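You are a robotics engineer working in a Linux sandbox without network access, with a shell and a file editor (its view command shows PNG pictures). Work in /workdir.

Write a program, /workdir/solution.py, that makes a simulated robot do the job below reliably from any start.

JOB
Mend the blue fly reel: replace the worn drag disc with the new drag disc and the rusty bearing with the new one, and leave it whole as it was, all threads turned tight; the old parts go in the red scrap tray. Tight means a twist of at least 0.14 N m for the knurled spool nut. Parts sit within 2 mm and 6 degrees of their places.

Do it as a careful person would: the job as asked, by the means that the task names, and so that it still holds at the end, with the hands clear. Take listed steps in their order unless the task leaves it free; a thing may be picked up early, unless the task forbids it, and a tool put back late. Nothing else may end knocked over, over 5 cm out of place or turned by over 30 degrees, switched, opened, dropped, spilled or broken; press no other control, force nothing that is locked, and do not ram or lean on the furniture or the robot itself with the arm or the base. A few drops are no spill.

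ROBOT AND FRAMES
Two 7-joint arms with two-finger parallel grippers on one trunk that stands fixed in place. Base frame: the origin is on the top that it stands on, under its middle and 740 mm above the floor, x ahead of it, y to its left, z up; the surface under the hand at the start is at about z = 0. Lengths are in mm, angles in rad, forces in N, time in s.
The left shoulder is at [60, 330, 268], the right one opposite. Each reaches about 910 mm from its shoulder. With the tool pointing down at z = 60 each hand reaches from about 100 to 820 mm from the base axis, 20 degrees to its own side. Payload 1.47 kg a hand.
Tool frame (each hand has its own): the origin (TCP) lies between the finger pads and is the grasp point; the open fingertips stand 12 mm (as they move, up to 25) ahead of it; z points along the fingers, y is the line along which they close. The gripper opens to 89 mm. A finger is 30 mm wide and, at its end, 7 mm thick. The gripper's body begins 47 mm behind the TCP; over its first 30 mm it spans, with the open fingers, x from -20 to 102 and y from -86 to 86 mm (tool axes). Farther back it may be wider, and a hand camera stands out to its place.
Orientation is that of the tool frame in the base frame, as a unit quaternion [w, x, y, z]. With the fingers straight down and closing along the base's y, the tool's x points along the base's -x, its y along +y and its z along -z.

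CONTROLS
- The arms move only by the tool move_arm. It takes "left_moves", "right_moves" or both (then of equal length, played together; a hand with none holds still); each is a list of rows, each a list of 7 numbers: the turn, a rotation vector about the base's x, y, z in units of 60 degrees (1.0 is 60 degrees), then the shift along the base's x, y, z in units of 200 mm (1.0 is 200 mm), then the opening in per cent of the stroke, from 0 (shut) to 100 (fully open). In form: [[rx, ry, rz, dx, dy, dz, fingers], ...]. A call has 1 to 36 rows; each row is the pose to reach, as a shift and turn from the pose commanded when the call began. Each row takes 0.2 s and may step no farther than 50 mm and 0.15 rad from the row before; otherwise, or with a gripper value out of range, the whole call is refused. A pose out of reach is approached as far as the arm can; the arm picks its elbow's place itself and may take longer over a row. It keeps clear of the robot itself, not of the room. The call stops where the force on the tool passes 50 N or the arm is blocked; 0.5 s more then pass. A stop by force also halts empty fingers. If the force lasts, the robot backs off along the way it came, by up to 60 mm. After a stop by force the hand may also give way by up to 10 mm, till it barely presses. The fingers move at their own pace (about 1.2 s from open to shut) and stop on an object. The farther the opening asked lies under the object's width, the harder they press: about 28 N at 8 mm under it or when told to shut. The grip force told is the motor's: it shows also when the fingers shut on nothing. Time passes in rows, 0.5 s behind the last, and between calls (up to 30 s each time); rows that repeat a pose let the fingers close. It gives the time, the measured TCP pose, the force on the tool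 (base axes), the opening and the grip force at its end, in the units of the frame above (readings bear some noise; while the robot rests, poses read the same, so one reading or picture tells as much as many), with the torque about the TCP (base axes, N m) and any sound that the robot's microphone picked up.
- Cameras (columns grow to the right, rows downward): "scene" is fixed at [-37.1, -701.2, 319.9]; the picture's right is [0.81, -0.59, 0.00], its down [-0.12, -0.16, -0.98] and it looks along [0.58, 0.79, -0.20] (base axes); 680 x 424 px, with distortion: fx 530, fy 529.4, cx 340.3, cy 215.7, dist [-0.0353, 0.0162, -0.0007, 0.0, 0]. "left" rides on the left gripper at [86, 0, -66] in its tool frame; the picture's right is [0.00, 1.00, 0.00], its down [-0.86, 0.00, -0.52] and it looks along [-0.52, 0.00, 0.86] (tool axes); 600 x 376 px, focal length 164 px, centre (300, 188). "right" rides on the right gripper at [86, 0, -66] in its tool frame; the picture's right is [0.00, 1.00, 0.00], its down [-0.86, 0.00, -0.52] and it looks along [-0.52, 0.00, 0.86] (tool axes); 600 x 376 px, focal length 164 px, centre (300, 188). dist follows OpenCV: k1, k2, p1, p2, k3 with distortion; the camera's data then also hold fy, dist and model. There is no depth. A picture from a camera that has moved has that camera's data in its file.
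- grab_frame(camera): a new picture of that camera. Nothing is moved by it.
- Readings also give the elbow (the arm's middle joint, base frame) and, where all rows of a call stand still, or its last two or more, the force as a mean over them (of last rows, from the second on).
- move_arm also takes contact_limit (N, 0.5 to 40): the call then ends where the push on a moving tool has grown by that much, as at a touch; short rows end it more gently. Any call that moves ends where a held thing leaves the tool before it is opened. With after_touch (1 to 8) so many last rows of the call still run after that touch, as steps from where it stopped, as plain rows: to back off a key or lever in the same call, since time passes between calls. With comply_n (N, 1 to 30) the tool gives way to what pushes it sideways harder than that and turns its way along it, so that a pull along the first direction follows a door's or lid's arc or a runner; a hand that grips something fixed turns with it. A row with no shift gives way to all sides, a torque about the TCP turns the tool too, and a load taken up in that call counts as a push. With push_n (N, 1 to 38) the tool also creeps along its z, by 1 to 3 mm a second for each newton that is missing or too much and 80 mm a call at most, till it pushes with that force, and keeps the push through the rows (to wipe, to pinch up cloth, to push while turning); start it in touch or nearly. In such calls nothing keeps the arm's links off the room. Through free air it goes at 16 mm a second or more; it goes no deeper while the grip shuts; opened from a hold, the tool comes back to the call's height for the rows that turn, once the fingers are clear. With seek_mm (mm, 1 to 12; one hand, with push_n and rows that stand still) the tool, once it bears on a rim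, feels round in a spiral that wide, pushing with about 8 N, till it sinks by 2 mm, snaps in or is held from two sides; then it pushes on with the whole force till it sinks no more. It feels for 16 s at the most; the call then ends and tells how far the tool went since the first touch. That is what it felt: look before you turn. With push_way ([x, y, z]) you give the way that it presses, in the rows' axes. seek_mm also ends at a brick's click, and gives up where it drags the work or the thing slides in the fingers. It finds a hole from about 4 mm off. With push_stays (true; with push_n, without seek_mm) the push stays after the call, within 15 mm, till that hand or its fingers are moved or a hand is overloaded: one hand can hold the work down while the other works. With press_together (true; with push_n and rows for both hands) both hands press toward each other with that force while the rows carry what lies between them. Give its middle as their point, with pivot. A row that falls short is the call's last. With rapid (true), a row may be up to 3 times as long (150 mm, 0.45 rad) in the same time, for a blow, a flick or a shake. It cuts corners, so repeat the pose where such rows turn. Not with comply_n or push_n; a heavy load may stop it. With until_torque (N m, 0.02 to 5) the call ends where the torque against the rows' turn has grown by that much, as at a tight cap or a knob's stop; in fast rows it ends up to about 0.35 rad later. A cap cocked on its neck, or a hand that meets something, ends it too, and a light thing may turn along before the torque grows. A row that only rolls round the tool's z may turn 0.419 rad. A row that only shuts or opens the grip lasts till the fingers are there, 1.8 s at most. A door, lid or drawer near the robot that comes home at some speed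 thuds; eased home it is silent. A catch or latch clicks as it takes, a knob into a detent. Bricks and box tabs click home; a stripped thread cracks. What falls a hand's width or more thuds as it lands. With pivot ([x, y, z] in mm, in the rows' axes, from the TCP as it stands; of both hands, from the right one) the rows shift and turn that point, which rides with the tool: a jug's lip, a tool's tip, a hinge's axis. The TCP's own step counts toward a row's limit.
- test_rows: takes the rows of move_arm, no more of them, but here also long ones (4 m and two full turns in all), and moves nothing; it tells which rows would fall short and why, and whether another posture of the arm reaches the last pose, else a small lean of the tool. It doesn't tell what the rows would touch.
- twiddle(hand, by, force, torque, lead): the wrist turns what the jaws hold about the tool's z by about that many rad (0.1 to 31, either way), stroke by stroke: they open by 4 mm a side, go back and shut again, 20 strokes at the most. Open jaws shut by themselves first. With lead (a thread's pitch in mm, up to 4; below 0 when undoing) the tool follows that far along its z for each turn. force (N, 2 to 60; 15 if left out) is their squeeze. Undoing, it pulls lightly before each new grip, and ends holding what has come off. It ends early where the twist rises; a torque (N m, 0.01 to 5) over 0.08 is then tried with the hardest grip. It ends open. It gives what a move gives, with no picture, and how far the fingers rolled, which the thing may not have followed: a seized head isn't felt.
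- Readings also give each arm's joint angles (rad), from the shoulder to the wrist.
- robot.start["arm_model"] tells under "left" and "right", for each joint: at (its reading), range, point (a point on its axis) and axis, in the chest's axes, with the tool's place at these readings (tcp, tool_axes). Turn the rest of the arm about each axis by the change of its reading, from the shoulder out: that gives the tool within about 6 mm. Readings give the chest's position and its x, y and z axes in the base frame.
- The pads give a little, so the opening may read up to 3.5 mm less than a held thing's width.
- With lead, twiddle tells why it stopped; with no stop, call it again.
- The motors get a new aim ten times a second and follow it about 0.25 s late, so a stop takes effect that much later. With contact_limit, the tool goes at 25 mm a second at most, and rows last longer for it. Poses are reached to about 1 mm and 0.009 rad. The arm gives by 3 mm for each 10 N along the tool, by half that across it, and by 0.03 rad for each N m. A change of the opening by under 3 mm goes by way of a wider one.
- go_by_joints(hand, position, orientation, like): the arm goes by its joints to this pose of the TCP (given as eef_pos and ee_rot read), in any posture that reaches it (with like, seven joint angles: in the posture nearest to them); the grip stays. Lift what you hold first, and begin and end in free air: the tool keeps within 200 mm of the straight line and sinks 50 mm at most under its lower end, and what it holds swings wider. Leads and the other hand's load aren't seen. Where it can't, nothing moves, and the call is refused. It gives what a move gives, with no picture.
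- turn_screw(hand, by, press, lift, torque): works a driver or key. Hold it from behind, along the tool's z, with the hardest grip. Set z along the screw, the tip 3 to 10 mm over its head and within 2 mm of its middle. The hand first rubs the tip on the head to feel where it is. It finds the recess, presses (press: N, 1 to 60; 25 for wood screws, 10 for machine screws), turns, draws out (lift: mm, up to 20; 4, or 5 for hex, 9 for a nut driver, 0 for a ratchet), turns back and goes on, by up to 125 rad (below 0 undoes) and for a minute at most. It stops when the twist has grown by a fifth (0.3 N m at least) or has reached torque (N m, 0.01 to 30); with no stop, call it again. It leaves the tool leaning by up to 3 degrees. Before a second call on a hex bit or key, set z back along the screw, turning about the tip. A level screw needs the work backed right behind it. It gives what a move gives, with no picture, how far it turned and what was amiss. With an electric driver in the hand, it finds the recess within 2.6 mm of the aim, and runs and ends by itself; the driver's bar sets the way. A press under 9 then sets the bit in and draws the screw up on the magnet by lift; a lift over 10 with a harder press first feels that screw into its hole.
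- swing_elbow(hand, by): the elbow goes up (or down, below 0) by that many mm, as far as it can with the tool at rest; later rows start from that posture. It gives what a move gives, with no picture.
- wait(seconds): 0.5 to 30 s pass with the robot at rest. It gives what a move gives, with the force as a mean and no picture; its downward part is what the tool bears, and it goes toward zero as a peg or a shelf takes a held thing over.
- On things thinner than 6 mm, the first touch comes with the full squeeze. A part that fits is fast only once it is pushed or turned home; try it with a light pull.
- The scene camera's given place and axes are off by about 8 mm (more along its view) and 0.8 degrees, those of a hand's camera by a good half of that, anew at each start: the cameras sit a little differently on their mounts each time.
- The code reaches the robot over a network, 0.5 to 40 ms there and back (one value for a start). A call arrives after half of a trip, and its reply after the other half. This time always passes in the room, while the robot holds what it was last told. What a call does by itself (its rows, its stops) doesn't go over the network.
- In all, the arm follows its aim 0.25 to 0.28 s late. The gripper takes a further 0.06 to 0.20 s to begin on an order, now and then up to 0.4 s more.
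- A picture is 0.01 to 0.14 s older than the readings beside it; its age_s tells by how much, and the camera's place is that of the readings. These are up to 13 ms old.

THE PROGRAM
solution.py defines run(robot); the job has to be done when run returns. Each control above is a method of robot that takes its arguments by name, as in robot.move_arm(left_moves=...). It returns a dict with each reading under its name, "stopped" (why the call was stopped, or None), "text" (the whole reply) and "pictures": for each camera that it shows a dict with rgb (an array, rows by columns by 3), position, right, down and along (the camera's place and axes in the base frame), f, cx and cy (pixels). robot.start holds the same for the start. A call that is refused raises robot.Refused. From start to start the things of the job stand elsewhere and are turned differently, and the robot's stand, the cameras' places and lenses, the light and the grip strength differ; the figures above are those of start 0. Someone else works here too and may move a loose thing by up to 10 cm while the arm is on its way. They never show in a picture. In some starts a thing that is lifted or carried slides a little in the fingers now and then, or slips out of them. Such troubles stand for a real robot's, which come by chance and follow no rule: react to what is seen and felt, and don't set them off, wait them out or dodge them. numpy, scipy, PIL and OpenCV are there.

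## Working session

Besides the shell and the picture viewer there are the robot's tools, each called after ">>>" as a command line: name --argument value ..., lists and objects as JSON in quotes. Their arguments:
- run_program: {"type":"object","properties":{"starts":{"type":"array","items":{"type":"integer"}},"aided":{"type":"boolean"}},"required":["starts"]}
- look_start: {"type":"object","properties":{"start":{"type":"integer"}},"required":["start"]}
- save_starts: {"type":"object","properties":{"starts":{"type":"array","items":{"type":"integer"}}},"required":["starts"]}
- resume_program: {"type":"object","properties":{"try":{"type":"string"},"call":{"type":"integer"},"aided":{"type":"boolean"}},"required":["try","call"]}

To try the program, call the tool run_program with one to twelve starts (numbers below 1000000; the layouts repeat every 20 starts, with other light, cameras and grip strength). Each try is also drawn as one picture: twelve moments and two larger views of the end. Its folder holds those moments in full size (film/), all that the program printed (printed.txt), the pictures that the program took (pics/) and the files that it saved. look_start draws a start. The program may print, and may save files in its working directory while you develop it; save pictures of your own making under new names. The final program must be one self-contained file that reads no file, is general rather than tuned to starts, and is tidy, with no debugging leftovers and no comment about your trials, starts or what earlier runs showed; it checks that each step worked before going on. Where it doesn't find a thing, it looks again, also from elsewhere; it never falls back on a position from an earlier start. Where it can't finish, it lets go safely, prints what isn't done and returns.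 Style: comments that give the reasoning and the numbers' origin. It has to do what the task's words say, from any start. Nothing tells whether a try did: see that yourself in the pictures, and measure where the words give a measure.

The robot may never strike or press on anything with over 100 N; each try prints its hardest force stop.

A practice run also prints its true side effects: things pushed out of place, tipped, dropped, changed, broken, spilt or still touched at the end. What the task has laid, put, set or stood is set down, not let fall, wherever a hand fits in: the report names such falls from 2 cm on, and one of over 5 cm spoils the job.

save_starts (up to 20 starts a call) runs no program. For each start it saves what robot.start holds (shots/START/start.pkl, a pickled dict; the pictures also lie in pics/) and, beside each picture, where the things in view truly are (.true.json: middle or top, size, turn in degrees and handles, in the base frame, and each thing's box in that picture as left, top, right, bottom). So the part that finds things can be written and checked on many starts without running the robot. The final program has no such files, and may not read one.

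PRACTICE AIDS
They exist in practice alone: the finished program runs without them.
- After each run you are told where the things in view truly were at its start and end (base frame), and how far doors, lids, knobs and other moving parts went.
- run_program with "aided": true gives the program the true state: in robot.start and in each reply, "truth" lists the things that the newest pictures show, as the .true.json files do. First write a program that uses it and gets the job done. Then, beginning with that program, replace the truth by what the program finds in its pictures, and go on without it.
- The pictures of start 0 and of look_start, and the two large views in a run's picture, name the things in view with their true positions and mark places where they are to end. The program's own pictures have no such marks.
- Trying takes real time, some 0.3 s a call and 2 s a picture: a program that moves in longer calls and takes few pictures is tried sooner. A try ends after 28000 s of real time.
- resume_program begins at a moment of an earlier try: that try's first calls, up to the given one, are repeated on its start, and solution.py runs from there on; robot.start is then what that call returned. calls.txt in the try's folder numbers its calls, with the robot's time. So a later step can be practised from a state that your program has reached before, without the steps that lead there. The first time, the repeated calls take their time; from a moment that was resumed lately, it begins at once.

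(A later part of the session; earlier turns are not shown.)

```bash
cd /workdir; cat dev/common.py; dev/lg runs/010_start1 200 | head -120
```

```text
import sys,pickle,glob,types,json,os,time
from PIL import Image
exec(''.join(open(f).read() for f in sorted(glob.glob('/workdir/src/*.py'))))
np.set_printoptions(suppress=True,linewidth=200,precision=2)
def tr(T,name):
    for t in T or []:
        if name==t['name']: return t
def sheet(ims,cols,out):
    H=max(i.shape[0] for i in ims); W=max(i.shape[1] for i in ims)
    ims=[np.pad(i,((0,H-i.shape[0]),(0,W-i.shape[1]),(0,0))) for i in ims]
    while len(ims)%cols: ims.append(ims[0]*0)
    Image.fromarray(np.vstack([np.hstack(ims[i:i+cols]) for i in range(0,len(ims),cols)]).astype(np.uint8)).save(out)
TN={'spool nut':'knurled spool nut','spool':'reel spool'}
def fakehand(m=None): return types.SimpleNamespace(mount=np.zeros(6) if m is None else np.array(m,float))
def start_truth(i):
    T={}
    for c in ('scene','left','right'):
        for t in json.load(open(f'/workdir/shots/{i}/pics/000_{c}.true.json'))['things']: T[t['name']]=t
    return T
M0=[2.1,-2.1,-7,*np.radians([.45,-.46,-.39])]
def overlay(v,part,foot,size=300,label='',gain=1.5,extra=None):
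    c=v.project(foot+[0,0,part.face/2]); half=max(14,1.5*part.radius/v.pixel_size(foot)); sc=size/(2*half)
    M=np.array([[sc,0,size/2-sc*c[0]],[0,sc,size/2-sc*c[1]]])
    im=cv2.warpAffine(v.rgb,M,(size,size),flags=cv2.INTER_CUBIC); im=np.clip(255*(np.maximum(im,0)/max(np.percentile(im,99.5),1))**0.7,0,255).astype(np.uint8)
    for f,col in ((foot,(0,255,0)),(extra,(255,0,255))):
        if f is None: continue
        for r,z in [(part.radius,0),(part.radius,part.face)]+[(r,part.face) for r in part.rings]:
            for p in v.project(f+at_height(r*rays(24),z)):
                q=M@[*p,1]
                if abs(q).max()<1e4: cv2.circle(im,tuple(int(round(x)) for x in q),1,col,-1)
    cv2.putText(im,label,(3,14),0,0.45,(255,255,0),1)
    return im
def load(f):
    P=pickle.load(open(f,'rb')); P['rgb']=cv2.imdecode(P['png'],1); return P
[26 45] REEL [248.11, -0.37] -0.05 mount [0.4, -0.8, -3.1] [0.43, 0.44, -0.36]
[26 45] REST left
[43 79] REEL [248.52, 0.35] -0.6 mount [1.1, 4.8, 8.5] [-0.27, -0.28, 0.59]
[43 79] STEP spool nut cpu 14
[63 276] STEP spool cpu 14
[79 302] STEP rusty bearing cpu 14
[79 302] REST right
[101 332] PIC v009 look_at_tray HELD true offset [0.3, 0.3] dz 0.5 tilt 0 yaw -90.0
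[111 346] STEP clutch plate cpu 16
[127 375] STEP worn drag disc cpu 16
[143 394] !! scrap Setback('the left hand was held up on its way')
[143 394] RECOVER left worn drag disc
[166 434] PIC v012 look_at_tray HELD true offset [0.9, -0.2] dz -0.5 tilt 0 yaw -134.0
[176 453] STEP new drag disc cpu 21
[181 461] TURN True 4.6 true 5.0
[197 482] PIC v016 present HELD true offset [0.9, 0.2] dz 0.0 tilt 0 yaw -180.0
[205 504] SEATED new drag disc likeness 0.95 [('new drag ', [248.0, 0.0], [25.0, 34.0], 180.0, 0)]
[205 504] STEP clutch plate cpu 24
[219 524] PIC v019 present HELD true offset [1.0, -0.5] dz -0.5 tilt 0 yaw -90.0
[227 543] SEATED clutch plate likeness 0.80 [('new drag ', [248.0, 0.0], [25.0, 34.0], 180.0, 0), ('clutch pl', [248.0, 0.0], [34.0, 45.0], -90.0, 0)]
[227 543] STEP new bearing cpu 26
[242 564] PIC v022 present HELD true offset [-0.6, 0.0] dz -0.3 tilt 0 yaw -37.0
[250 585] !! fit Setback('the new bearing bears -11 mm from its seat')
[250 585] RECOVER left new bearing
[277 622] PIC v024 present HELD true offset [-0.4, -0.2] dz -0.3 tilt 0 yaw -29.0
[285 646] !! fit Setback('the new bearing bears -9 mm from its seat')
[285 646] RECOVER left new bearing
[308 680] PIC v026 present HELD true offset [0.2, -0.0] dz 0.3 tilt 0 yaw -30.0
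[310 690] !! fit Setback('the new bearing bears -7 mm from its seat')
[310 690] RECOVER left new bearing
[333 724] PIC v028 present HELD true offset [-0.6, 0.6] dz -0.2 tilt 0 yaw -30.0
[345 741] !! fit Setback('the new bearing bears -10 mm from its seat')
[345 741] RECOVER left new bearing
[368 774] PIC v030 present HELD true offset [0.4, 0.3] dz -0.3 tilt 0 yaw -30.0
[380 798] !! fit Setback('the new bearing bears -11 mm from its seat')
[380 798] RECOVER left new bearing
[406 833] PIC v032 present HELD true offset [1.3, 0.6] dz -0.4 tilt 1 yaw -30.0
[418 852] SEATED new bearing likeness 0.36 [('new drag ', [248.0, 0.0], [25.0, 34.0], -180.0, 0), ('clutch pl', [248.0, 0.0], [34.0, 45.0], -90.0, 0), ('new beari', [248.0, 0.0], [45.0, 52.0], -30.0, 
[418 852] STEP spool cpu 34
[418 852] REST left
[426 866] !! pick Setback('the right hand was held up on its way')
[426 866] !! present Setback('the right hand was held up on its way')
[426 866] !! fit Setback('the right hand was held up on its way')
[426 866] RECOVER right spool
[426 866] SEARCH right spool [142.0, 165.0]
[525 923] PIC v041 present HELD true offset [-1.3, 0.3] dz -0.3 tilt 0 yaw -89.0
[542 944] SEATED spool likeness 0.83 [('new drag ', [248.0, 0.0], [25.0, 34.0], -180.0, 0), ('clutch pl', [248.0, 0.0], [34.0, 45.0], -90.0, 0), ('new beari', [248.0, 0.0], [45.0, 52.0], -30.0, 0), ('
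[542 944] STEP spool nut cpu 43
[558 964] PIC v044 present HELD true offset [-0.1, -0.2] dz -0.1 tilt 1 yaw 15.0
[569 1140] SEATED spool nut likeness 0.99 [('new drag ', [248.0, 0.0], [25.0, 34.0], -180.0, 0), ('clutch pl', [248.0, 0.0], [34.0, 45.0], -90.0, 0), ('new beari', [248.0, 0.0], [45.0, 52.0], -30.0, 0
[569 1140] REST right
[572 1147] END cpu 44
```

```bash
cd /workdir && ls runs/010_start1 | head -20; ls runs/010_start1/film | head; nproc; free -g; cat dev/t_close.py
```

```text
calls.txt
film
film.png
log.txt
map.png
pics
printed.txt
solution.py
state0043.pkl
state0063.pkl
state0079.pkl
state0111.pkl
state0127.pkl
state0176.pkl
state0205.pkl
state0227.pkl
state0418.pkl
state0542.pkl
v001.pkl
v002.pkl
00_0s.png
01_27s.png
02_55s.png
03_82s.png
04_262s.png
05_324s.png
06_382s.png
07_475s.png
08_596s.png
09_741s.png
2
               total        used        free      shared  buff/cache   available
Mem:               3           0           3           0           0           3
Swap:              0           0           0
exec(open('/workdir/dev/common.py').read())
parts=reel_parts(); h=fakehand([1.9,-2.4,-6.8,*np.radians([.42,-.46,-.39])])
from collections import defaultdict
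R=defaultdict(list)
tray=Place(np.array([448.,300]),np.radians(-93))
for f in sorted(glob.glob('runs/00[2568]*/*.pkl')):
    if 'leaf' in f or 'l1' in f: continue
    P=pickle.load(open(f,'rb')); P.setdefault('gap',89); v=View(P,h); nm=os.path.basename(f)[:-4]
    for part in parts:
        tt=tr(P['truth'],TN.get(part.name,part.name))
        if not tt: continue
        foot=np.array([*tt['centre'][:2],tt['foot_top_z'][0]]); d=(v.position-foot)
        if not v.shows(foot+at_height(part.radius*rays(8),part.face)) or length(d[:2])>1.1*d[2]: continue
        if any(length(np.subtract(t['centre'][:2],foot[:2]))<5 and t['foot_top_z'][1]>tt['foot_top_z'][1] for t in P['truth'] if 'centre' in t and 'tray' not in t['name']): continue
        held=abs(P['gap']-part.width)<1.5 and length(np.subtract(P['tcp'][:2],foot[:2]))<4
        if not held and P['gap']<60 and length(np.subtract(P['tcp'][:2],foot[:2]))<4 and nm[0] in 'oi': continue
        g=fit_part(v,part,foot+[1,1,0],5); u=d[:2]/length(d[:2]); e=(g-foot)[:2]
        R[part.name,'held' if held else 'spindle' if foot[2]>6 else 'table'].append(f"{nm}:{e@u:.1f},{e@turned(u,np.pi/2):.1f}/{likeness(v,part,g):.2f}")
for k in sorted(R): print(k,' '.join(R[k][:9]))
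```

```bash
cd /workdir && dev/seg 010_start1 196 204 260; dev/seg 010_start1 219 226 260;  dev/seg 010_start1 242 250 260; dev/seg 010_start1 406 417 260; dev/seg 010_start1 535 541 260; dev/seg 010_start1 558 569 300
```

```text
[197 482] PIC v016 present HELD true offset [0.9, 0.2] dz 0.0 tilt 0 yaw -180.0
[198 483]   . l left_mo=4 contact=4 [246.7, 0.6, 102.2] h-5 F [0.4, 0.0, -0.6] g 49.4 el [37.0, 290.0, 563.0] 
[199 484]   . l left_mo=1 [248.5, -0.0, 101.2] h-5 F [0.1, 0.3, -0.1] g 49.4 el [41.0, 289.0, 560.0] 
[200 498]   . l left_mo=2 push_n=8 seek_mm=4 [247.7, 0.5, 48.9] h-5 F [-1.0, 0.5, 1.7] g 49.4 el [115.0, 282.0, 557.0] STOP 2 (left hand): it sank and bears again, or is held from two sides the left went: [0.1, 0.8, -0.6]
[201 499]   . l left_mo=1 [247.6, 0.5, 48.9] h-5 F [0.8, 0.5, -0.4] g 56.7 el [115.0, 282.0, 557.0] 
[202 502]   . l left_mo=7 contact=20 [247.3, 0.1, 115.9] h-5 F [0.7, 0.2, -0.1] g 56.7 el [27.0, 293.0, 564.0] 
[202 502] CHECK_SEATED left new drag disc
[203 504]   . l left_mo=1 [247.3, 0.1, 115.9] h-5 F [-0.2, -0.3, -0.5] g 88.7 el [27.0, 293.0, 564.0] 
[219 524] PIC v019 present HELD true offset [1.0, -0.5] dz -0.5 tilt 0 yaw -90.0
[220 526]   . l left_mo=4 contact=4 [247.7, 0.6, 106.4] h-15 F [0.1, 1.1, -0.1] g 18.3 el [27.0, 286.0, 561.0] 
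[221 527]   . l left_mo=1 [247.7, 0.6, 106.6] h-15 F [0.1, 0.8, -0.8] g 18.3 el [27.0, 286.0, 561.0] 
[222 536]   . l left_mo=2 push_n=8 seek_mm=4 [247.2, 0.3, 64.0] h-15 F [-0.1, 0.4, 0.9] g 18.3 el [92.0, 281.0, 559.0] STOP 2 (left hand): it sank and bears again, or is held from two sides the left went: [-0.7, -0.2, -0.3]
[223 538]   . l left_mo=1 [247.2, 0.3, 63.9] h-15 F [0.0, -0.1, 0.2] g 25.6 el [92.0, 281.0, 559.0] 
[224 540]   . l left_mo=6 contact=20 [246.4, -0.4, 115.9] h-15 F [-0.8, 0.0, 0.1] g 25.6 el [20.0, 288.0, 558.0] 
[224 540] CHECK_SEATED left clutch plate
[225 542]   . l left_mo=1 [246.5, -0.5, 116.0] h-15 F [0.3, -0.7, -0.5] g 88.1 el [20.0, 288.0, 558.0] 
[242 564] PIC v022 present HELD true offset [-0.6, 0.0] dz -0.3 tilt 0 yaw -37.0
[243 565]   . l left_mo=4 contact=4 [248.7, -0.4, 104.9] h-15 F [-0.6, -0.5, 0.4] g 21.8 el [20.0, 280.0, 561.0] 
[244 566]   . l left_mo=1 [247.8, 0.0, 104.7] h-15 F [-0.2, 0.2, 0.6] g 21.8 el [23.0, 275.0, 557.0] 
[245 567]   . l left_mo=1 [249.4, 0.8, 104.6] h-15 F [-0.1, -0.3, -1.0] g 21.8 el [23.0, 279.0, 560.0] 
[246 567]   . l left_mo=1 [248.0, 0.0, 103.5] h-15 F [0.0, -0.1, 1.0] g 21.8 el [23.0, 279.0, 560.0] 
[247 568]   . l left_mo=1 [248.0, 0.1, 103.6] h-15 F [-0.2, 0.5, -0.3] g 21.8 el [23.0, 279.0, 560.0] 
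[248 569]   . l left_mo=1 [248.3, 0.9, 104.3] h-15 F [0.7, -0.3, 0.7] g 21.8 el [21.0, 280.0, 558.0] 
[249 570]   . l left_mo=1 [248.2, 0.7, 104.3] h-15 F [-0.7, -0.3, 0.1] g 21.8 el [21.0, 280.0, 558.0] 
[250 585]   . l left_mo=2 push_n=8 seek_mm=4 [250.4, -0.4, 62.0] h-16 F [-3.4, 9.0, 21.4] g 21.3 el [118.0, 297.0, 558.0]  the left went: [1.6, -0.3, -10.4]
[250 585] !! fit Setback('the new bearing bears -11 mm from its seat')
[250 585] RECOVER left new bearing
[406 833] PIC v032 present HELD true offset [1.3, 0.6] dz -0.4 tilt 1 yaw -30.0
[407 835]   . l left_mo=4 contact=4 [248.5, -0.1, 103.2] h-15 F [-0.1, 0.0, -0.3] g 21.2 el [20.0, 276.0, 558.0] 
[408 835]   . l left_mo=1 [248.5, -0.3, 103.5] h-15 F [0.4, 0.2, 0.3] g 21.2 el [20.0, 276.0, 558.0] 
[409 836]   . l left_mo=1 [247.9, 1.2, 103.5] h-15 F [0.3, 0.6, -0.3] g 21.2 el [18.0, 276.0, 558.0] 
[410 837]   . l left_mo=1 [247.5, 0.0, 104.7] h-15 F [-0.6, 0.2, -0.5] g 21.2 el [18.0, 276.0, 558.0] 
[411 838]   . l left_mo=1 [247.5, 0.1, 104.6] h-15 F [-0.1, -0.4, -0.8] g 21.2 el [18.0, 276.0, 558.0] 
[412 838]   . l left_mo=1 [248.1, 0.8, 103.1] h-15 F [0.1, -0.2, -0.4] g 21.2 el [20.0, 276.0, 560.0] 
[413 846]   . l left_mo=2 push_n=8 seek_mm=4 [246.2, 0.7, 70.6] h-15 F [0.2, -0.5, 2.1] g 21.2 el [71.0, 278.0, 562.0] STOP 2 (left hand): it sank and bears again, or is held from two sides the left went: [-2.3, 0.4, -29.5]
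[414 847]   . l left_mo=1 [246.1, 0.8, 70.5] h-15 F [0.1, -0.8, 0.7] g 29.0 el [71.0, 278.0, 562.0] 
[415 849]   . l left_mo=5 contact=20 [246.2, 0.5, 115.6] h-15 F [0.1, -0.4, -0.5] g 29.0 el [0.0, 278.0, 555.0] 
[415 849] CHECK_SEATED left new bearing
[416 850]   . l left_mo=1 [246.2, 0.6, 115.5] h-15 F [-1.0, 0.6, -0.4] g 88.7 el [0.0, 278.0, 555.0] 
[535 931]   . r right_m=1 [248.4, -0.5, 132.1] h106 F [0.9, -0.4, -2.0] g 23.8 el [48.0, -318.0, 564.0] 
[536 931]   . r right_m=1 [247.8, 0.8, 131.3] h106 F [0.9, 0.4, -1.4] g 23.8 el [50.0, -316.0, 562.0] 
[537 939]   . r right_m=2 push_n=8 seek_mm=4 [247.3, 1.0, 82.9] h106 F [-0.5, -0.6, 1.1] g 23.8 el [74.0, -292.0, 564.0] STOP 2 (right hand): it sank and bears again, or is held from two sides the right went: [-1.0, -0.1, -12.8]
[538 940]   . r right_m=1 [247.3, 1.0, 82.9] h106 F [1.1, 0.2, 0.6] g 31.6 el [74.0, -292.0, 564.0] 
[539 942]   . r right_m=4 contact=20 [247.5, 1.0, 115.8] h106 F [0.2, 0.0, 0.8] g 31.6 el [56.0, -308.0, 565.0] 
[539 942] CHECK_SEATED right spool
[540 944]   . r right_m=1 [247.6, 1.2, 115.8] h106 F [-0.5, 0.1, -0.1] g 88.8 el [56.0, -308.0, 565.0] 
[558 964] PIC v044 present HELD true offset [-0.1, -0.2] dz -0.1 tilt 1 yaw 15.0
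[559 966]   . r right_m=4 contact=4 [247.8, -0.2, 105.2] h135 F [-1.3, -0.6, -0.4] g 28.2 el [58.0, -300.0, 562.0] 
[560 966]   . r right_m=1 [248.7, 0.6, 106.1] h135 F [0.1, 1.3, -0.6] g 28.2 el [58.0, -302.0, 564.0] 
[561 984]   . r right_m=2 push_n=6 seek_mm=2 [247.6, 0.2, 101.8] h136 F [-0.7, 0.0, 6.3] g 28.2 el [58.0, -302.0, 564.0]  the right went: [-0.4, -0.1, -0.8]
[562 986]   . r right_m=10 push_n=6 until_t=0.12 [248.3, 0.1, 101.2] h-31 F [0.1, -1.9, 7.5] g 28.2 el [58.0, -295.0, 562.0] 
[563 1049]   . twiddle r by=31 force=20 lead=1.25 torque=0.23 [248.1, 0.0, 98.0] h-123 F [0.4, 0.3, 0.1] g 42.1 el [46.0, -290.0, 564.0]  fingers rolled: 17.453 strokes: 7
[564 1111]   . twiddle r by=31 force=20 lead=1.25 torque=0.23 [247.5, 0.0, 94.4] h-120 F [0.1, -0.6, 0.2] g 41.6 el [54.0, -293.0, 562.0]  fingers rolled: 15.882 strokes: 6
[565 1137]   . twiddle r by=31 force=20 lead=1.25 torque=0.23 [247.5, -0.1, 94.4] h-36 F [0.5, 0.4, -0.1] g 41.2 el [60.0, -296.0, 563.0] the twist at the wrist rose to the torque asked for fingers rolled: 2.199 strokes: 3
[566 1138]   . r right_m=3 contact=20 [246.7, -0.4, 113.8] h-36 F [0.3, -0.1, 0.2] g 41.2 el [45.0, -303.0, 562.0] 
[566 1138] CHECK_SEATED right spool nut
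[567 1140]   . r right_m=1 [246.8, -0.3, 113.8] h-36 F [-1.0, -0.7, 0.6] g 89.0 el [45.0, -303.0, 562.0] 
[569 1140] PIC v045 check_seated 
[569 1140]    sees 
[569 1140] SEATED spool nut likeness 0.99 [('new drag ', [248.0, 0.0], [25.0, 34.0], -180.0, 0), ('clutch pl', [248.0, 0.0], [34.0, 45.0], -90.0, 0), ('new beari', [248.0, 0.0], [45.0, 52.0], -30.0, 0), ('reel spoo', [248.0, 0.0], [28.0, 76.0], -89.0, 0), ('knurled s', [248.0, 0.0], [66.0, 78.0], 8.
[569 1140] REST right
```

```bash
cd /workdir && for s in 3 9 15; do echo == $s; dev/lg runs/010_start$s 150 | grep -v STEP | head -60; done
```

```text
== 3
[28 51] REEL [147.34, -0.09] -0.41 mount [-5.7, 1.8, 4.3] [0.03, 0.26, 0.76]
[28 51] REST left
[48 94] REEL [147.98, -0.49] -0.6 mount [0.7, -1.0, -1.7] [0.03, -1.13, 0.41]
[103 371] PIC v009 look_at_tray HELD true offset [0.1, -0.9] dz -0.2 tilt 0 yaw -90.0
[151 437] PIC v011 look_at_tray HELD true offset [1.2, -0.2] dz 0.3 tilt 0 yaw -75.0
[161 454] REST right
[170 473] TURN True 37.7 true 37.0
[191 501] PIC v015 present HELD true offset [0.1, 0.6] dz -0.8 tilt 0 yaw -1.0
[205 531] SEATED new drag disc likeness 0.94 [('new drag ', [148.0, 0.0], [25.0, 34.0], 0.0, 0)]
[205 531] REST left
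[224 562] PIC v018 present HELD true offset [0.5, 0.2] dz 0.3 tilt 0 yaw -90.0
[232 579] SEATED clutch plate likeness 0.79 [('new drag ', [148.0, 0.0], [25.0, 34.0], 1.0, 0), ('clutch pl', [148.0, 0.0], [34.0, 45.0], -90.0, 0)]
[247 597] !! pick Setback('the fingers did not close on the new bearing')
[247 597] !! present Setback('the fingers did not close on the new bearing')
[247 597] !! fit Setback('the fingers did not close on the new bearing')
[247 597] RECOVER right new bearing
[248 601] SEARCH right new bearing [155.0, 145.0]
[252 605] REST right
[284 615] !! pick Setback('the left hand cannot get to [  53. -206.]')
[284 615] !! present Setback('the left hand cannot get to [  53. -206.]')
[284 615] !! fit Setback('the left hand cannot get to [  53. -206.]')
[284 615] RECOVER left new bearing
[284 615] SEARCH left new bearing [53.0, -206.0]
[344 627] REST left
[352 640] SEARCH right new bearing [155.0, 154.0]
[356 645] REST right
[388 655] !! pick Setback('the left hand cannot get to [  53. -206.]')
[388 655] !! present Setback('the left hand cannot get to [  53. -206.]')
[388 655] !! fit Setback('the left hand cannot get to [  53. -206.]')
[388 655] RECOVER left new bearing
[388 655] SEARCH left new bearing [53.0, -206.0]
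[448 668] REST left
[462 690] !! pick Setback('the fingers did not close on the new bearing')
[462 690] !! present Setback('the fingers did not close on the new bearing')
[462 690] !! fit Setback('the fingers did not close on the new bearing')
[462 690] RECOVER right new bearing
[463 694] SEARCH right new bearing [152.0, 151.0]
[468 702] REST right
[500 712] !! pick Setback('the left hand cannot get to [  53. -206.]')
[500 712] !! present Setback('the left hand cannot get to [  53. -206.]')
[500 712] !! fit Setback('the left hand cannot get to [  53. -206.]')
[500 712] RECOVER left new bearing
[500 712] SEARCH left new bearing [53.0, -206.0]
[560 725] REST left
[575 749] !! pick Setback('the fingers did not close on the new bearing')
[575 749] !! present Setback('the fingers did not close on the new bearing')
[575 749] !! fit Setback('the fingers did not close on the new bearing')
[575 749] RECOVER right new bearing
[576 753] SEARCH right new bearing [151.0, 149.0]
[581 760] REST right
[624 803] PIC v032 present HELD true offset [-0.7, -0.2] dz -0.8 tilt 0 yaw -96.0
[641 825] SEATED new bearing likeness 0.81 [('new drag ', [148.0, 0.0], [25.0, 34.0], 0.0, 0), ('clutch pl', [148.0, 0.0], [34.0, 45.0], -90.0, 0), ('
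[641 825] REST left
[676 869] PIC v035 present HELD true offset [0.5, 0.0] dz 0.4 tilt 0 yaw -89.0
[690 885] SEATED spool likeness 0.82 [('new drag ', [148.0, 0.0], [25.0, 34.0], 0.0, 0), ('clutch pl', [148.0, 0.0], [34.0, 45.0], -90.0, 0), ('new be
[711 910] PIC v038 present HELD true offset [-0.0, -0.4] dz -0.2 tilt 0 yaw 41.0
[724 1074] SEATED spool nut likeness 0.89 [('new drag ', [148.0, 0.0], [25.0, 34.0], 0.0, 0), ('clutch pl', [148.0, 0.0], [34.0, 45.0], -90.0, 0), ('n
[724 1074] REST right
[727 1080] END cpu 69
== 9
[25 44] REEL [499.52, 48.51] 90.15 mount [5.5, -3.9, -4.1] [0.26, 0.08, -0.22]
[25 44] REST left
[41 72] REEL [499.66, 47.91] 89.7 mount [-8.4, 0.9, 4.6] [0.1, -0.27, 0.38]
[93 316] PIC v009 look_at_tray HELD true offset [0.4, 0.2] dz 0.3 tilt 0 yaw 0.0
[139 384] PIC v011 look_at_tray HELD true offset [0.9, -0.2] dz -0.2 tilt 0 yaw 0.0
[155 411] TURN True -88.9 true 1.0
[170 431] PIC v015 present HELD true offset [0.4, -0.3] dz 0.0 tilt 0 yaw -90.0
[179 463] SEATED new drag disc likeness 0.95 [('new drag ', [500.0, 48.0], [25.0, 34.0], -91.0, 0)]
[196 486] PIC v018 present HELD true offset [-0.1, -0.1] dz -0.7 tilt 0 yaw 0.0
[204 505] SEATED clutch plate likeness 0.81 [('new drag ', [500.0, 48.0], [25.0, 34.0], -90.0, 0), ('clutch pl', [500.0, 48.0], [34.0, 45.0], 0.0, 0)]
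[236 557] PIC v022 present HELD true offset [-0.7, 0.3] dz 0.5 tilt 0 yaw -24.0
[249 579] SEATED new bearing likeness 0.73 [('new drag ', [500.0, 48.0], [25.0, 34.0], -90.0, 0), ('clutch pl', [500.0, 48.0], [34.0, 45.0], 0.0, 0), 
[265 601] PIC v025 present HELD true offset [0.6, -0.3] dz -1.6 tilt 0 yaw -3.0
[273 618] SEATED spool likeness 0.91 [('new drag ', [500.0, 48.0], [25.0, 34.0], -90.0, 0), ('new beari', [500.0, 48.0], [45.0, 52.0], -22.0, 0), ('re
[288 644] PIC v028 present HELD true offset [-0.7, 0.0] dz -0.3 tilt 0 yaw -120.0
[299 818] SEATED spool nut likeness 0.87 [('new drag ', [500.0, 48.0], [25.0, 34.0], -90.0, 0), ('new beari', [500.0, 48.0], [45.0, 52.0], -22.0, 0), 
[299 818] REST right
[301 823] END cpu 29
== 15
[25 44] REEL [298.29, -100.27] 0.02 mount [1.6, 1.7, -4.8] [-0.04, -0.04, 0.26]
[25 44] REST left
[41 75] REEL [298.49, -99.71] 0.38 mount [-0.3, 2.3, 11.7] [-0.08, 0.74, -0.59]
[74 300] REST right
[89 323] PIC v009 look_at_tray HELD true offset [0.2, -0.5] dz 0.4 tilt 0 yaw -90.0
[136 390] PIC v011 look_at_tray HELD true offset [-0.9, -0.2] dz 0.5 tilt 0 yaw -90.0
[146 407] REST left
[153 418] TURN True 40.2 true 40.0
[168 442] PIC v015 present HELD true offset [1.5, 0.1] dz 0.0 tilt 0 yaw -1.0
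[179 470] SEATED new drag disc likeness 0.77 [('new drag ', [298.0, -100.0], [25.0, 34.0], 0.0, 0)]
[179 470] REST right
[200 503] PIC v018 present HELD true offset [0.4, -0.4] dz -0.2 tilt 0 yaw -90.0
[214 525] SEATED clutch plate likeness 0.86 [('new drag ', [298.0, -100.0], [25.0, 34.0], 0.0, 0), ('clutch pl', [298.0, -100.0], [34.0, 45.0], -90.0,
[214 525] REST left
[229 554] !! pick Setback('the fingers did not close on the new bearing')
[229 554] !! present Setback('the fingers did not close on the new bearing')
[229 554] !! fit Setback('the fingers did not close on the new bearing')
[229 554] RECOVER right new bearing
[230 558] SEARCH right new bearing [450.0, -232.0]
[250 590] PIC v023 present HELD true offset [-0.3, -0.4] dz -0.5 tilt 0 yaw 88.0
[263 610] SEATED new bearing likeness 0.75 [('new drag ', [298.0, -100.0], [25.0, 34.0], 0.0, 0), ('clutch pl', [298.0, -100.0], [34.0, 45.0], -90.0, 
[280 633] PIC v026 present HELD true offset [-0.0, 0.3] dz -0.1 tilt 0 yaw -90.0
[296 657] SEATED spool likeness 0.91 [('new drag ', [298.0, -100.0], [25.0, 34.0], 0.0, 0), ('clutch pl', [298.0, -100.0], [34.0, 45.0], -90.0, 0), ('
[310 676] PIC v029 present HELD true offset [-0.7, -0.5] dz -0.3 tilt 0 yaw 30.0
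[324 842] SEATED spool nut likeness 0.81 [('new drag ', [298.0, -100.0], [25.0, 34.0], 0.0, 0), ('clutch pl', [298.0, -100.0], [34.0, 45.0], -90.0, 0)
[324 842] REST right
[326 846] END cpu 32
```

```bash
cd /workdir && for s in 1 3 9 15; do echo == $s; grep -h 'seek_mm\|PRESENT' runs/010_start$s/log.txt | sed 's/; the commanded pose is now the measured one//; s/move_arm //; s/stopped in row/STOP/; s/tool went since the first touch/went/; s/el \[[^]]*\]//' | cut -c1-220; done; grep -h 'twiddle' runs/010_start*/log.txt | sed 's/el \[[^]]*\]//' | cut -c1-230
```

```text
== 1
[176 453] PRESENT left new drag disc
[200 498]   . l left_mo=2 push_n=8 seek_mm=4 [247.7, 0.5, 48.9] h-5 F [-1.0, 0.5, 1.7] g 49.4  STOP 2 (left hand): it sank and bears again, or is held from two sides the left went: [0.1, 0.8, -0.6]
[205 504] PRESENT left clutch plate
[222 536]   . l left_mo=2 push_n=8 seek_mm=4 [247.2, 0.3, 64.0] h-15 F [-0.1, 0.4, 0.9] g 18.3  STOP 2 (left hand): it sank and bears again, or is held from two sides the left went: [-0.7, -0.2, -0.3]
[227 543] PRESENT left new bearing
[250 585]   . l left_mo=2 push_n=8 seek_mm=4 [250.4, -0.4, 62.0] h-16 F [-3.4, 9.0, 21.4] g 21.3   the left went: [1.6, -0.3, -10.4]
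[258 601] PRESENT left new bearing
[285 646]   . l left_mo=2 push_n=8 seek_mm=4 [251.1, -0.8, 62.3] h-15 F [-5.2, 9.6, 25.4] g 21.2   the left went: [1.9, -0.3, -8.8]
[293 662] PRESENT left new bearing
[310 690]   . l left_mo=2 push_n=8 seek_mm=4 [249.3, -0.5, 65.3] h-15 F [-0.9, 0.4, -0.1] g 21.2  STOP 2 (left hand): it sank and bears again, or is held from two sides the left went: [0.9, -0.3, -6.9]
[317 705] PRESENT left new bearing
[345 741]   . l left_mo=2 push_n=8 seek_mm=4 [250.4, -1.0, 62.4] h-15 F [-4.0, 7.8, 24.2] g 20.9   the left went: [1.7, -1.4, -29.0]
[353 757] PRESENT left new bearing
[380 798]   . l left_mo=2 push_n=8 seek_mm=4 [249.7, -0.4, 62.1] h-15 F [-4.1, 9.2, 24.7] g 21.1   the left went: [1.6, -0.3, -10.3]
[388 814] PRESENT left new bearing
[413 846]   . l left_mo=2 push_n=8 seek_mm=4 [246.2, 0.7, 70.6] h-15 F [0.2, -0.5, 2.1] g 21.2  STOP 2 (left hand): it sank and bears again, or is held from two sides the left went: [-2.3, 0.4, -29.5]
[418 852] PRESENT left spool
[470 893] PRESENT right spool
[537 939]   . r right_m=2 push_n=8 seek_mm=4 [247.3, 1.0, 82.9] h106 F [-0.5, -0.6, 1.1] g 23.8  STOP 2 (right hand): it sank and bears again, or is held from two sides the right went: [-1.0, -0.1, -12.8]
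[542 944] PRESENT right spool nut
[561 984]   . r right_m=2 push_n=6 seek_mm=2 [247.6, 0.2, 101.8] h136 F [-0.7, 0.0, 6.3] g 28.2   the right went: [-0.4, -0.1, -0.8]
== 3
[161 454] PRESENT right new drag disc
[200 525]   . l left_mo=2 push_n=8 seek_mm=4 [147.5, -0.2, 48.2] h-8 F [1.0, 1.2, 0.9] g 50.2  STOP 2 (left hand): it sank and bears again, or is held from two sides the left went: [-0.9, 0.0, -1.2]
[205 531] PRESENT left clutch plate
[227 573]   . r right_m=2 push_n=8 seek_mm=4 [147.9, -1.0, 64.4] h45 F [-1.2, 0.8, 0.4] g 18.8  STOP 2 (right hand): it sank and bears again, or is held from two sides the right went: [0.2, -1.2, -0.1]
[232 579] PRESENT right new bearing
[252 605] PRESENT right new bearing
[344 627] PRESENT left new bearing
[448 668] PRESENT left new bearing
[468 702] PRESENT right new bearing
[560 725] PRESENT left new bearing
[581 760] PRESENT right new bearing
[636 820]   . l left_mo=2 push_n=8 seek_mm=4 [147.1, -0.4, 74.7] h-119 F [1.3, 0.2, 0.7] g 21.5  STOP 2 (left hand): it sank and bears again, or is held from two sides the left went: [-0.5, 0.4, -0.2]
[641 825] PRESENT left spool
[685 880]   . r right_m=2 push_n=8 seek_mm=4 [148.2, -1.0, 82.9] h76 F [0.9, -0.4, 1.9] g 23.8  STOP 2 (right hand): it sank and bears again, or is held from two sides the right went: [-0.2, -0.8, -12.7]
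[690 885] PRESENT right spool nut
[716 920]   . r right_m=2 push_n=6 seek_mm=2 [148.2, -0.3, 101.8] h135 F [1.4, 0.3, 1.2] g 27.5  STOP 2 (right hand): it sank and bears again, or is held from two sides the right went: [0.3, -0.3, -0.3]
== 9
[150 404] PRESENT right new drag disc
[172 453]   . r right_m=2 push_n=8 seek_mm=4 [498.8, 48.9, 48.5] h-46 F [6.4, -5.6, 8.2] g 50.0   the right went: [-1.2, 0.7, -0.9]
[179 463] PRESENT right clutch plate
[199 499]   . r right_m=2 push_n=8 seek_mm=4 [499.8, 46.8, 63.4] h76 F [0.0, 0.9, 0.5] g 18.2  STOP 2 (right hand): it sank and bears again, or is held from two sides the right went: [-0.1, -1.1, -0.4]
[204 505] PRESENT right new bearing
[244 573]   . r right_m=2 push_n=8 seek_mm=4 [499.7, 47.1, 71.1] h-90 F [0.8, 1.2, 0.6] g 21.4  STOP 2 (right hand): it sank and bears again, or is held from two sides the right went: [-0.6, -0.8, -0.4]
[249 579] PRESENT right spool
[268 612]   . r right_m=2 push_n=8 seek_mm=4 [498.6, 47.1, 84.0] h1 F [-0.4, 0.3, -0.5] g 25.0  STOP 2 (right hand): it sank and bears again, or is held from two sides the right went: [-0.9, -0.9, -0.1]
[273 618] PRESENT right spool nut
[291 663]   . r right_m=2 push_n=6 seek_mm=2 [499.1, 48.8, 101.0] h119 F [1.0, -0.6, 3.4] g 27.9   the right went: [-0.3, -0.1, -1.0]
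== 15
[146 407] PRESENT left new drag disc
[174 463]   . r right_m=2 push_n=8 seek_mm=4 [297.4, -98.1, 48.7] h-86 F [0.7, -0.8, 0.9] g 49.6  STOP 2 (right hand): it sank and bears again, or is held from two sides the right went: [-1.1, 0.5, -0.6]
[179 470] PRESENT right clutch plate
[209 519]   . l left_mo=2 push_n=8 seek_mm=4 [297.3, -99.2, 63.3] h-89 F [0.4, -0.2, 0.4] g 18.6  STOP 2 (left hand): it sank and bears again, or is held from two sides the left went: [-1.3, 0.3, -0.4]
[214 525] PRESENT left new bearing
[235 564] PRESENT right new bearing
[258 604]   . r right_m=2 push_n=8 seek_mm=4 [298.0, -100.8, 71.0] h-179 F [-0.6, 0.4, 0.1] g 21.9  STOP 2 (right hand): it sank and bears again, or is held from two sides the right went: [-0.1, -1.0, -0.1]
[263 610] PRESENT right spool
[291 652]   . r right_m=2 push_n=8 seek_mm=4 [297.5, -100.4, 82.4] h90 F [0.5, -1.0, 1.6] g 24.9  STOP 2 (right hand): it sank and bears again, or is held from two sides the right went: [-1.1, -0.2, -0.2]
[296 657] PRESENT right spool nut
[316 687]   . r right_m=2 push_n=6 seek_mm=2 [297.7, -99.5, 101.5] h120 F [-0.1, -0.6, 0.7] g 27.7  STOP 2 (right hand): it sank and bears again, or is held from two sides the right went: [0.1, -0.4, -0.1]
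[53 156]   . twiddle r by=-31 force=25 lead=-1.25 torque=0.5 [247.6, -0.4, 96.6] h-150 F [-0.5, -0.2, 0.7] g 42.2   fingers rolled: -17.279 strokes: 6
[54 231]   . twiddle r by=-31 force=25 lead=-1.25 torque=0.5 [247.9, 0.1, 99.5] h-150 F [-0.1, 0.6, -0.3] g 41.4   fingers rolled: -15.708 strokes: 6
[55 262]   . twiddle r by=-31 force=25 lead=-1.25 torque=0.5 [247.6, -0.0, 105.6] h-150 F [0.0, 0.5, -0.3] g 27.2  it has come off its thread and is still held fingers rolled: -6.283 strokes: 3
[563 1049]   . twiddle r by=31 force=20 lead=1.25 torque=0.23 [248.1, 0.0, 98.0] h-123 F [0.4, 0.3, 0.1] g 42.1   fingers rolled: 17.453 strokes: 7
[564 1111]   . twiddle r by=31 force=20 lead=1.25 torque=0.23 [247.5, 0.0, 94.4] h-120 F [0.1, -0.6, 0.2] g 41.6   fingers rolled: 15.882 strokes: 6
[565 1137]   . twiddle r by=31 force=20 lead=1.25 torque=0.23 [247.5, -0.1, 94.4] h-36 F [0.5, 0.4, -0.1] g 41.2  the twist at the wrist rose to the torque asked for fingers rolled: 2.199 strokes: 3
[49 153]   . twiddle r by=-31 force=25 lead=-1.25 torque=0.5 [298.1, -99.9, 97.7] h-165 F [0.5, -0.7, -0.9] g 41.2   fingers rolled: -17.279 strokes: 6
[50 215]   . twiddle r by=-31 force=25 lead=-1.25 torque=0.5 [297.8, -100.4, 100.7] h-155 F [-0.2, 0.6, -1.0] g 41.2   fingers rolled: -12.741 strokes: 5
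[51 260]   . twiddle r by=-31 force=25 lead=-1.25 torque=0.5 [297.9, -99.6, 106.7] h-156 F [1.1, 0.1, 0.4] g 27.3  it has come off its thread and is still held fingers rolled: -9.425 strokes: 4
[318 752]   . twiddle r by=31 force=20 lead=1.25 torque=0.23 [297.8, -100.0, 98.4] h-107 F [0.4, 0.5, 0.4] g 41.9   fingers rolled: 16.755 strokes: 6
[319 814]   . twiddle r by=31 force=20 lead=1.25 torque=0.23 [297.9, -99.9, 94.8] h-158 F [0.1, -0.2, 0.7] g 41.8   fingers rolled: 16.581 strokes: 6
[320 838]   . twiddle r by=31 force=20 lead=1.25 torque=0.23 [297.4, -99.5, 94.1] h-21 F [0.3, 0.3, 0.2] g 41.8  the twist at the wrist rose to the torque asked for fingers rolled: 1.501 strokes: 3
[61 173]   . twiddle r by=-31 force=25 lead=-1.25 torque=0.5 [148.7, 0.5, 97.7] h-125 F [0.6, 0.3, -0.7] g 41.6   fingers rolled: -17.453 strokes: 6
[62 247]   . twiddle r by=-31 force=25 lead=-1.25 torque=0.5 [148.2, -0.4, 101.0] h-125 F [0.1, 0.1, 0.0] g 41.6   fingers rolled: -15.708 strokes: 6
[63 306]   . twiddle r by=-31 force=25 lead=-1.25 torque=0.5 [148.9, 0.3, 108.3] h-135 F [0.2, -0.2, -0.1] g 26.9  it has come off its thread and is still held fingers rolled: -12.392 strokes: 5
[718 983]   . twiddle r by=31 force=20 lead=1.25 torque=0.23 [147.4, 1.7, 98.7] h-70 F [-1.0, -0.2, 0.3] g 42.3   fingers rolled: 16.406 strokes: 6
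[719 1044]   . twiddle r by=31 force=20 lead=1.25 torque=0.23 [147.8, 0.3, 94.9] h-71 F [-0.3, -1.0, -0.5] g 41.1   fingers rolled: 15.708 strokes: 6
[720 1070]   . twiddle r by=31 force=20 lead=1.25 torque=0.23 [148.3, 0.2, 94.5] h-10 F [-0.4, -0.5, -0.1] g 41.7  the twist at the wrist rose to the torque asked for fingers rolled: 2.827 strokes: 3
[49 149]   . twiddle r by=-31 force=25 lead=-1.25 torque=0.5 [500.0, 48.1, 98.7] h-135 F [0.1, 0.5, 0.0] g 41.3   fingers rolled: -17.802 strokes: 6
[50 224]   . twiddle r by=-31 force=25 lead=-1.25 torque=0.5 [499.7, 47.3, 101.9] h-135 F [-0.1, 0.3, -0.4] g 41.3   fingers rolled: -15.708 strokes: 6
[51 256]   . twiddle r by=-31 force=25 lead=-1.25 torque=0.5 [499.5, 47.5, 108.8] h-135 F [-0.2, 0.0, 0.1] g 27.3  it has come off its thread and is still held fingers rolled: -6.283 strokes: 3
[293 729]   . twiddle r by=31 force=20 lead=1.25 torque=0.23 [499.6, 47.8, 98.5] h-146 F [0.5, -0.1, 0.5] g 42.1   fingers rolled: 17.453 strokes: 7
[294 790]   . twiddle r by=31 force=20 lead=1.25 torque=0.23 [500.3, 48.8, 95.4] h-147 F [0.0, 0.0, 0.4] g 41.6   fingers rolled: 15.708 strokes: 6
[295 814]   . twiddle r by=31 force=20 lead=1.25 torque=0.23 [499.9, 48.0, 94.5] h-35 F [0.2, -0.1, 0.4] g 41.6  the twist at the wrist rose to the torque asked for fingers rolled: 1.902 strokes: 3
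```

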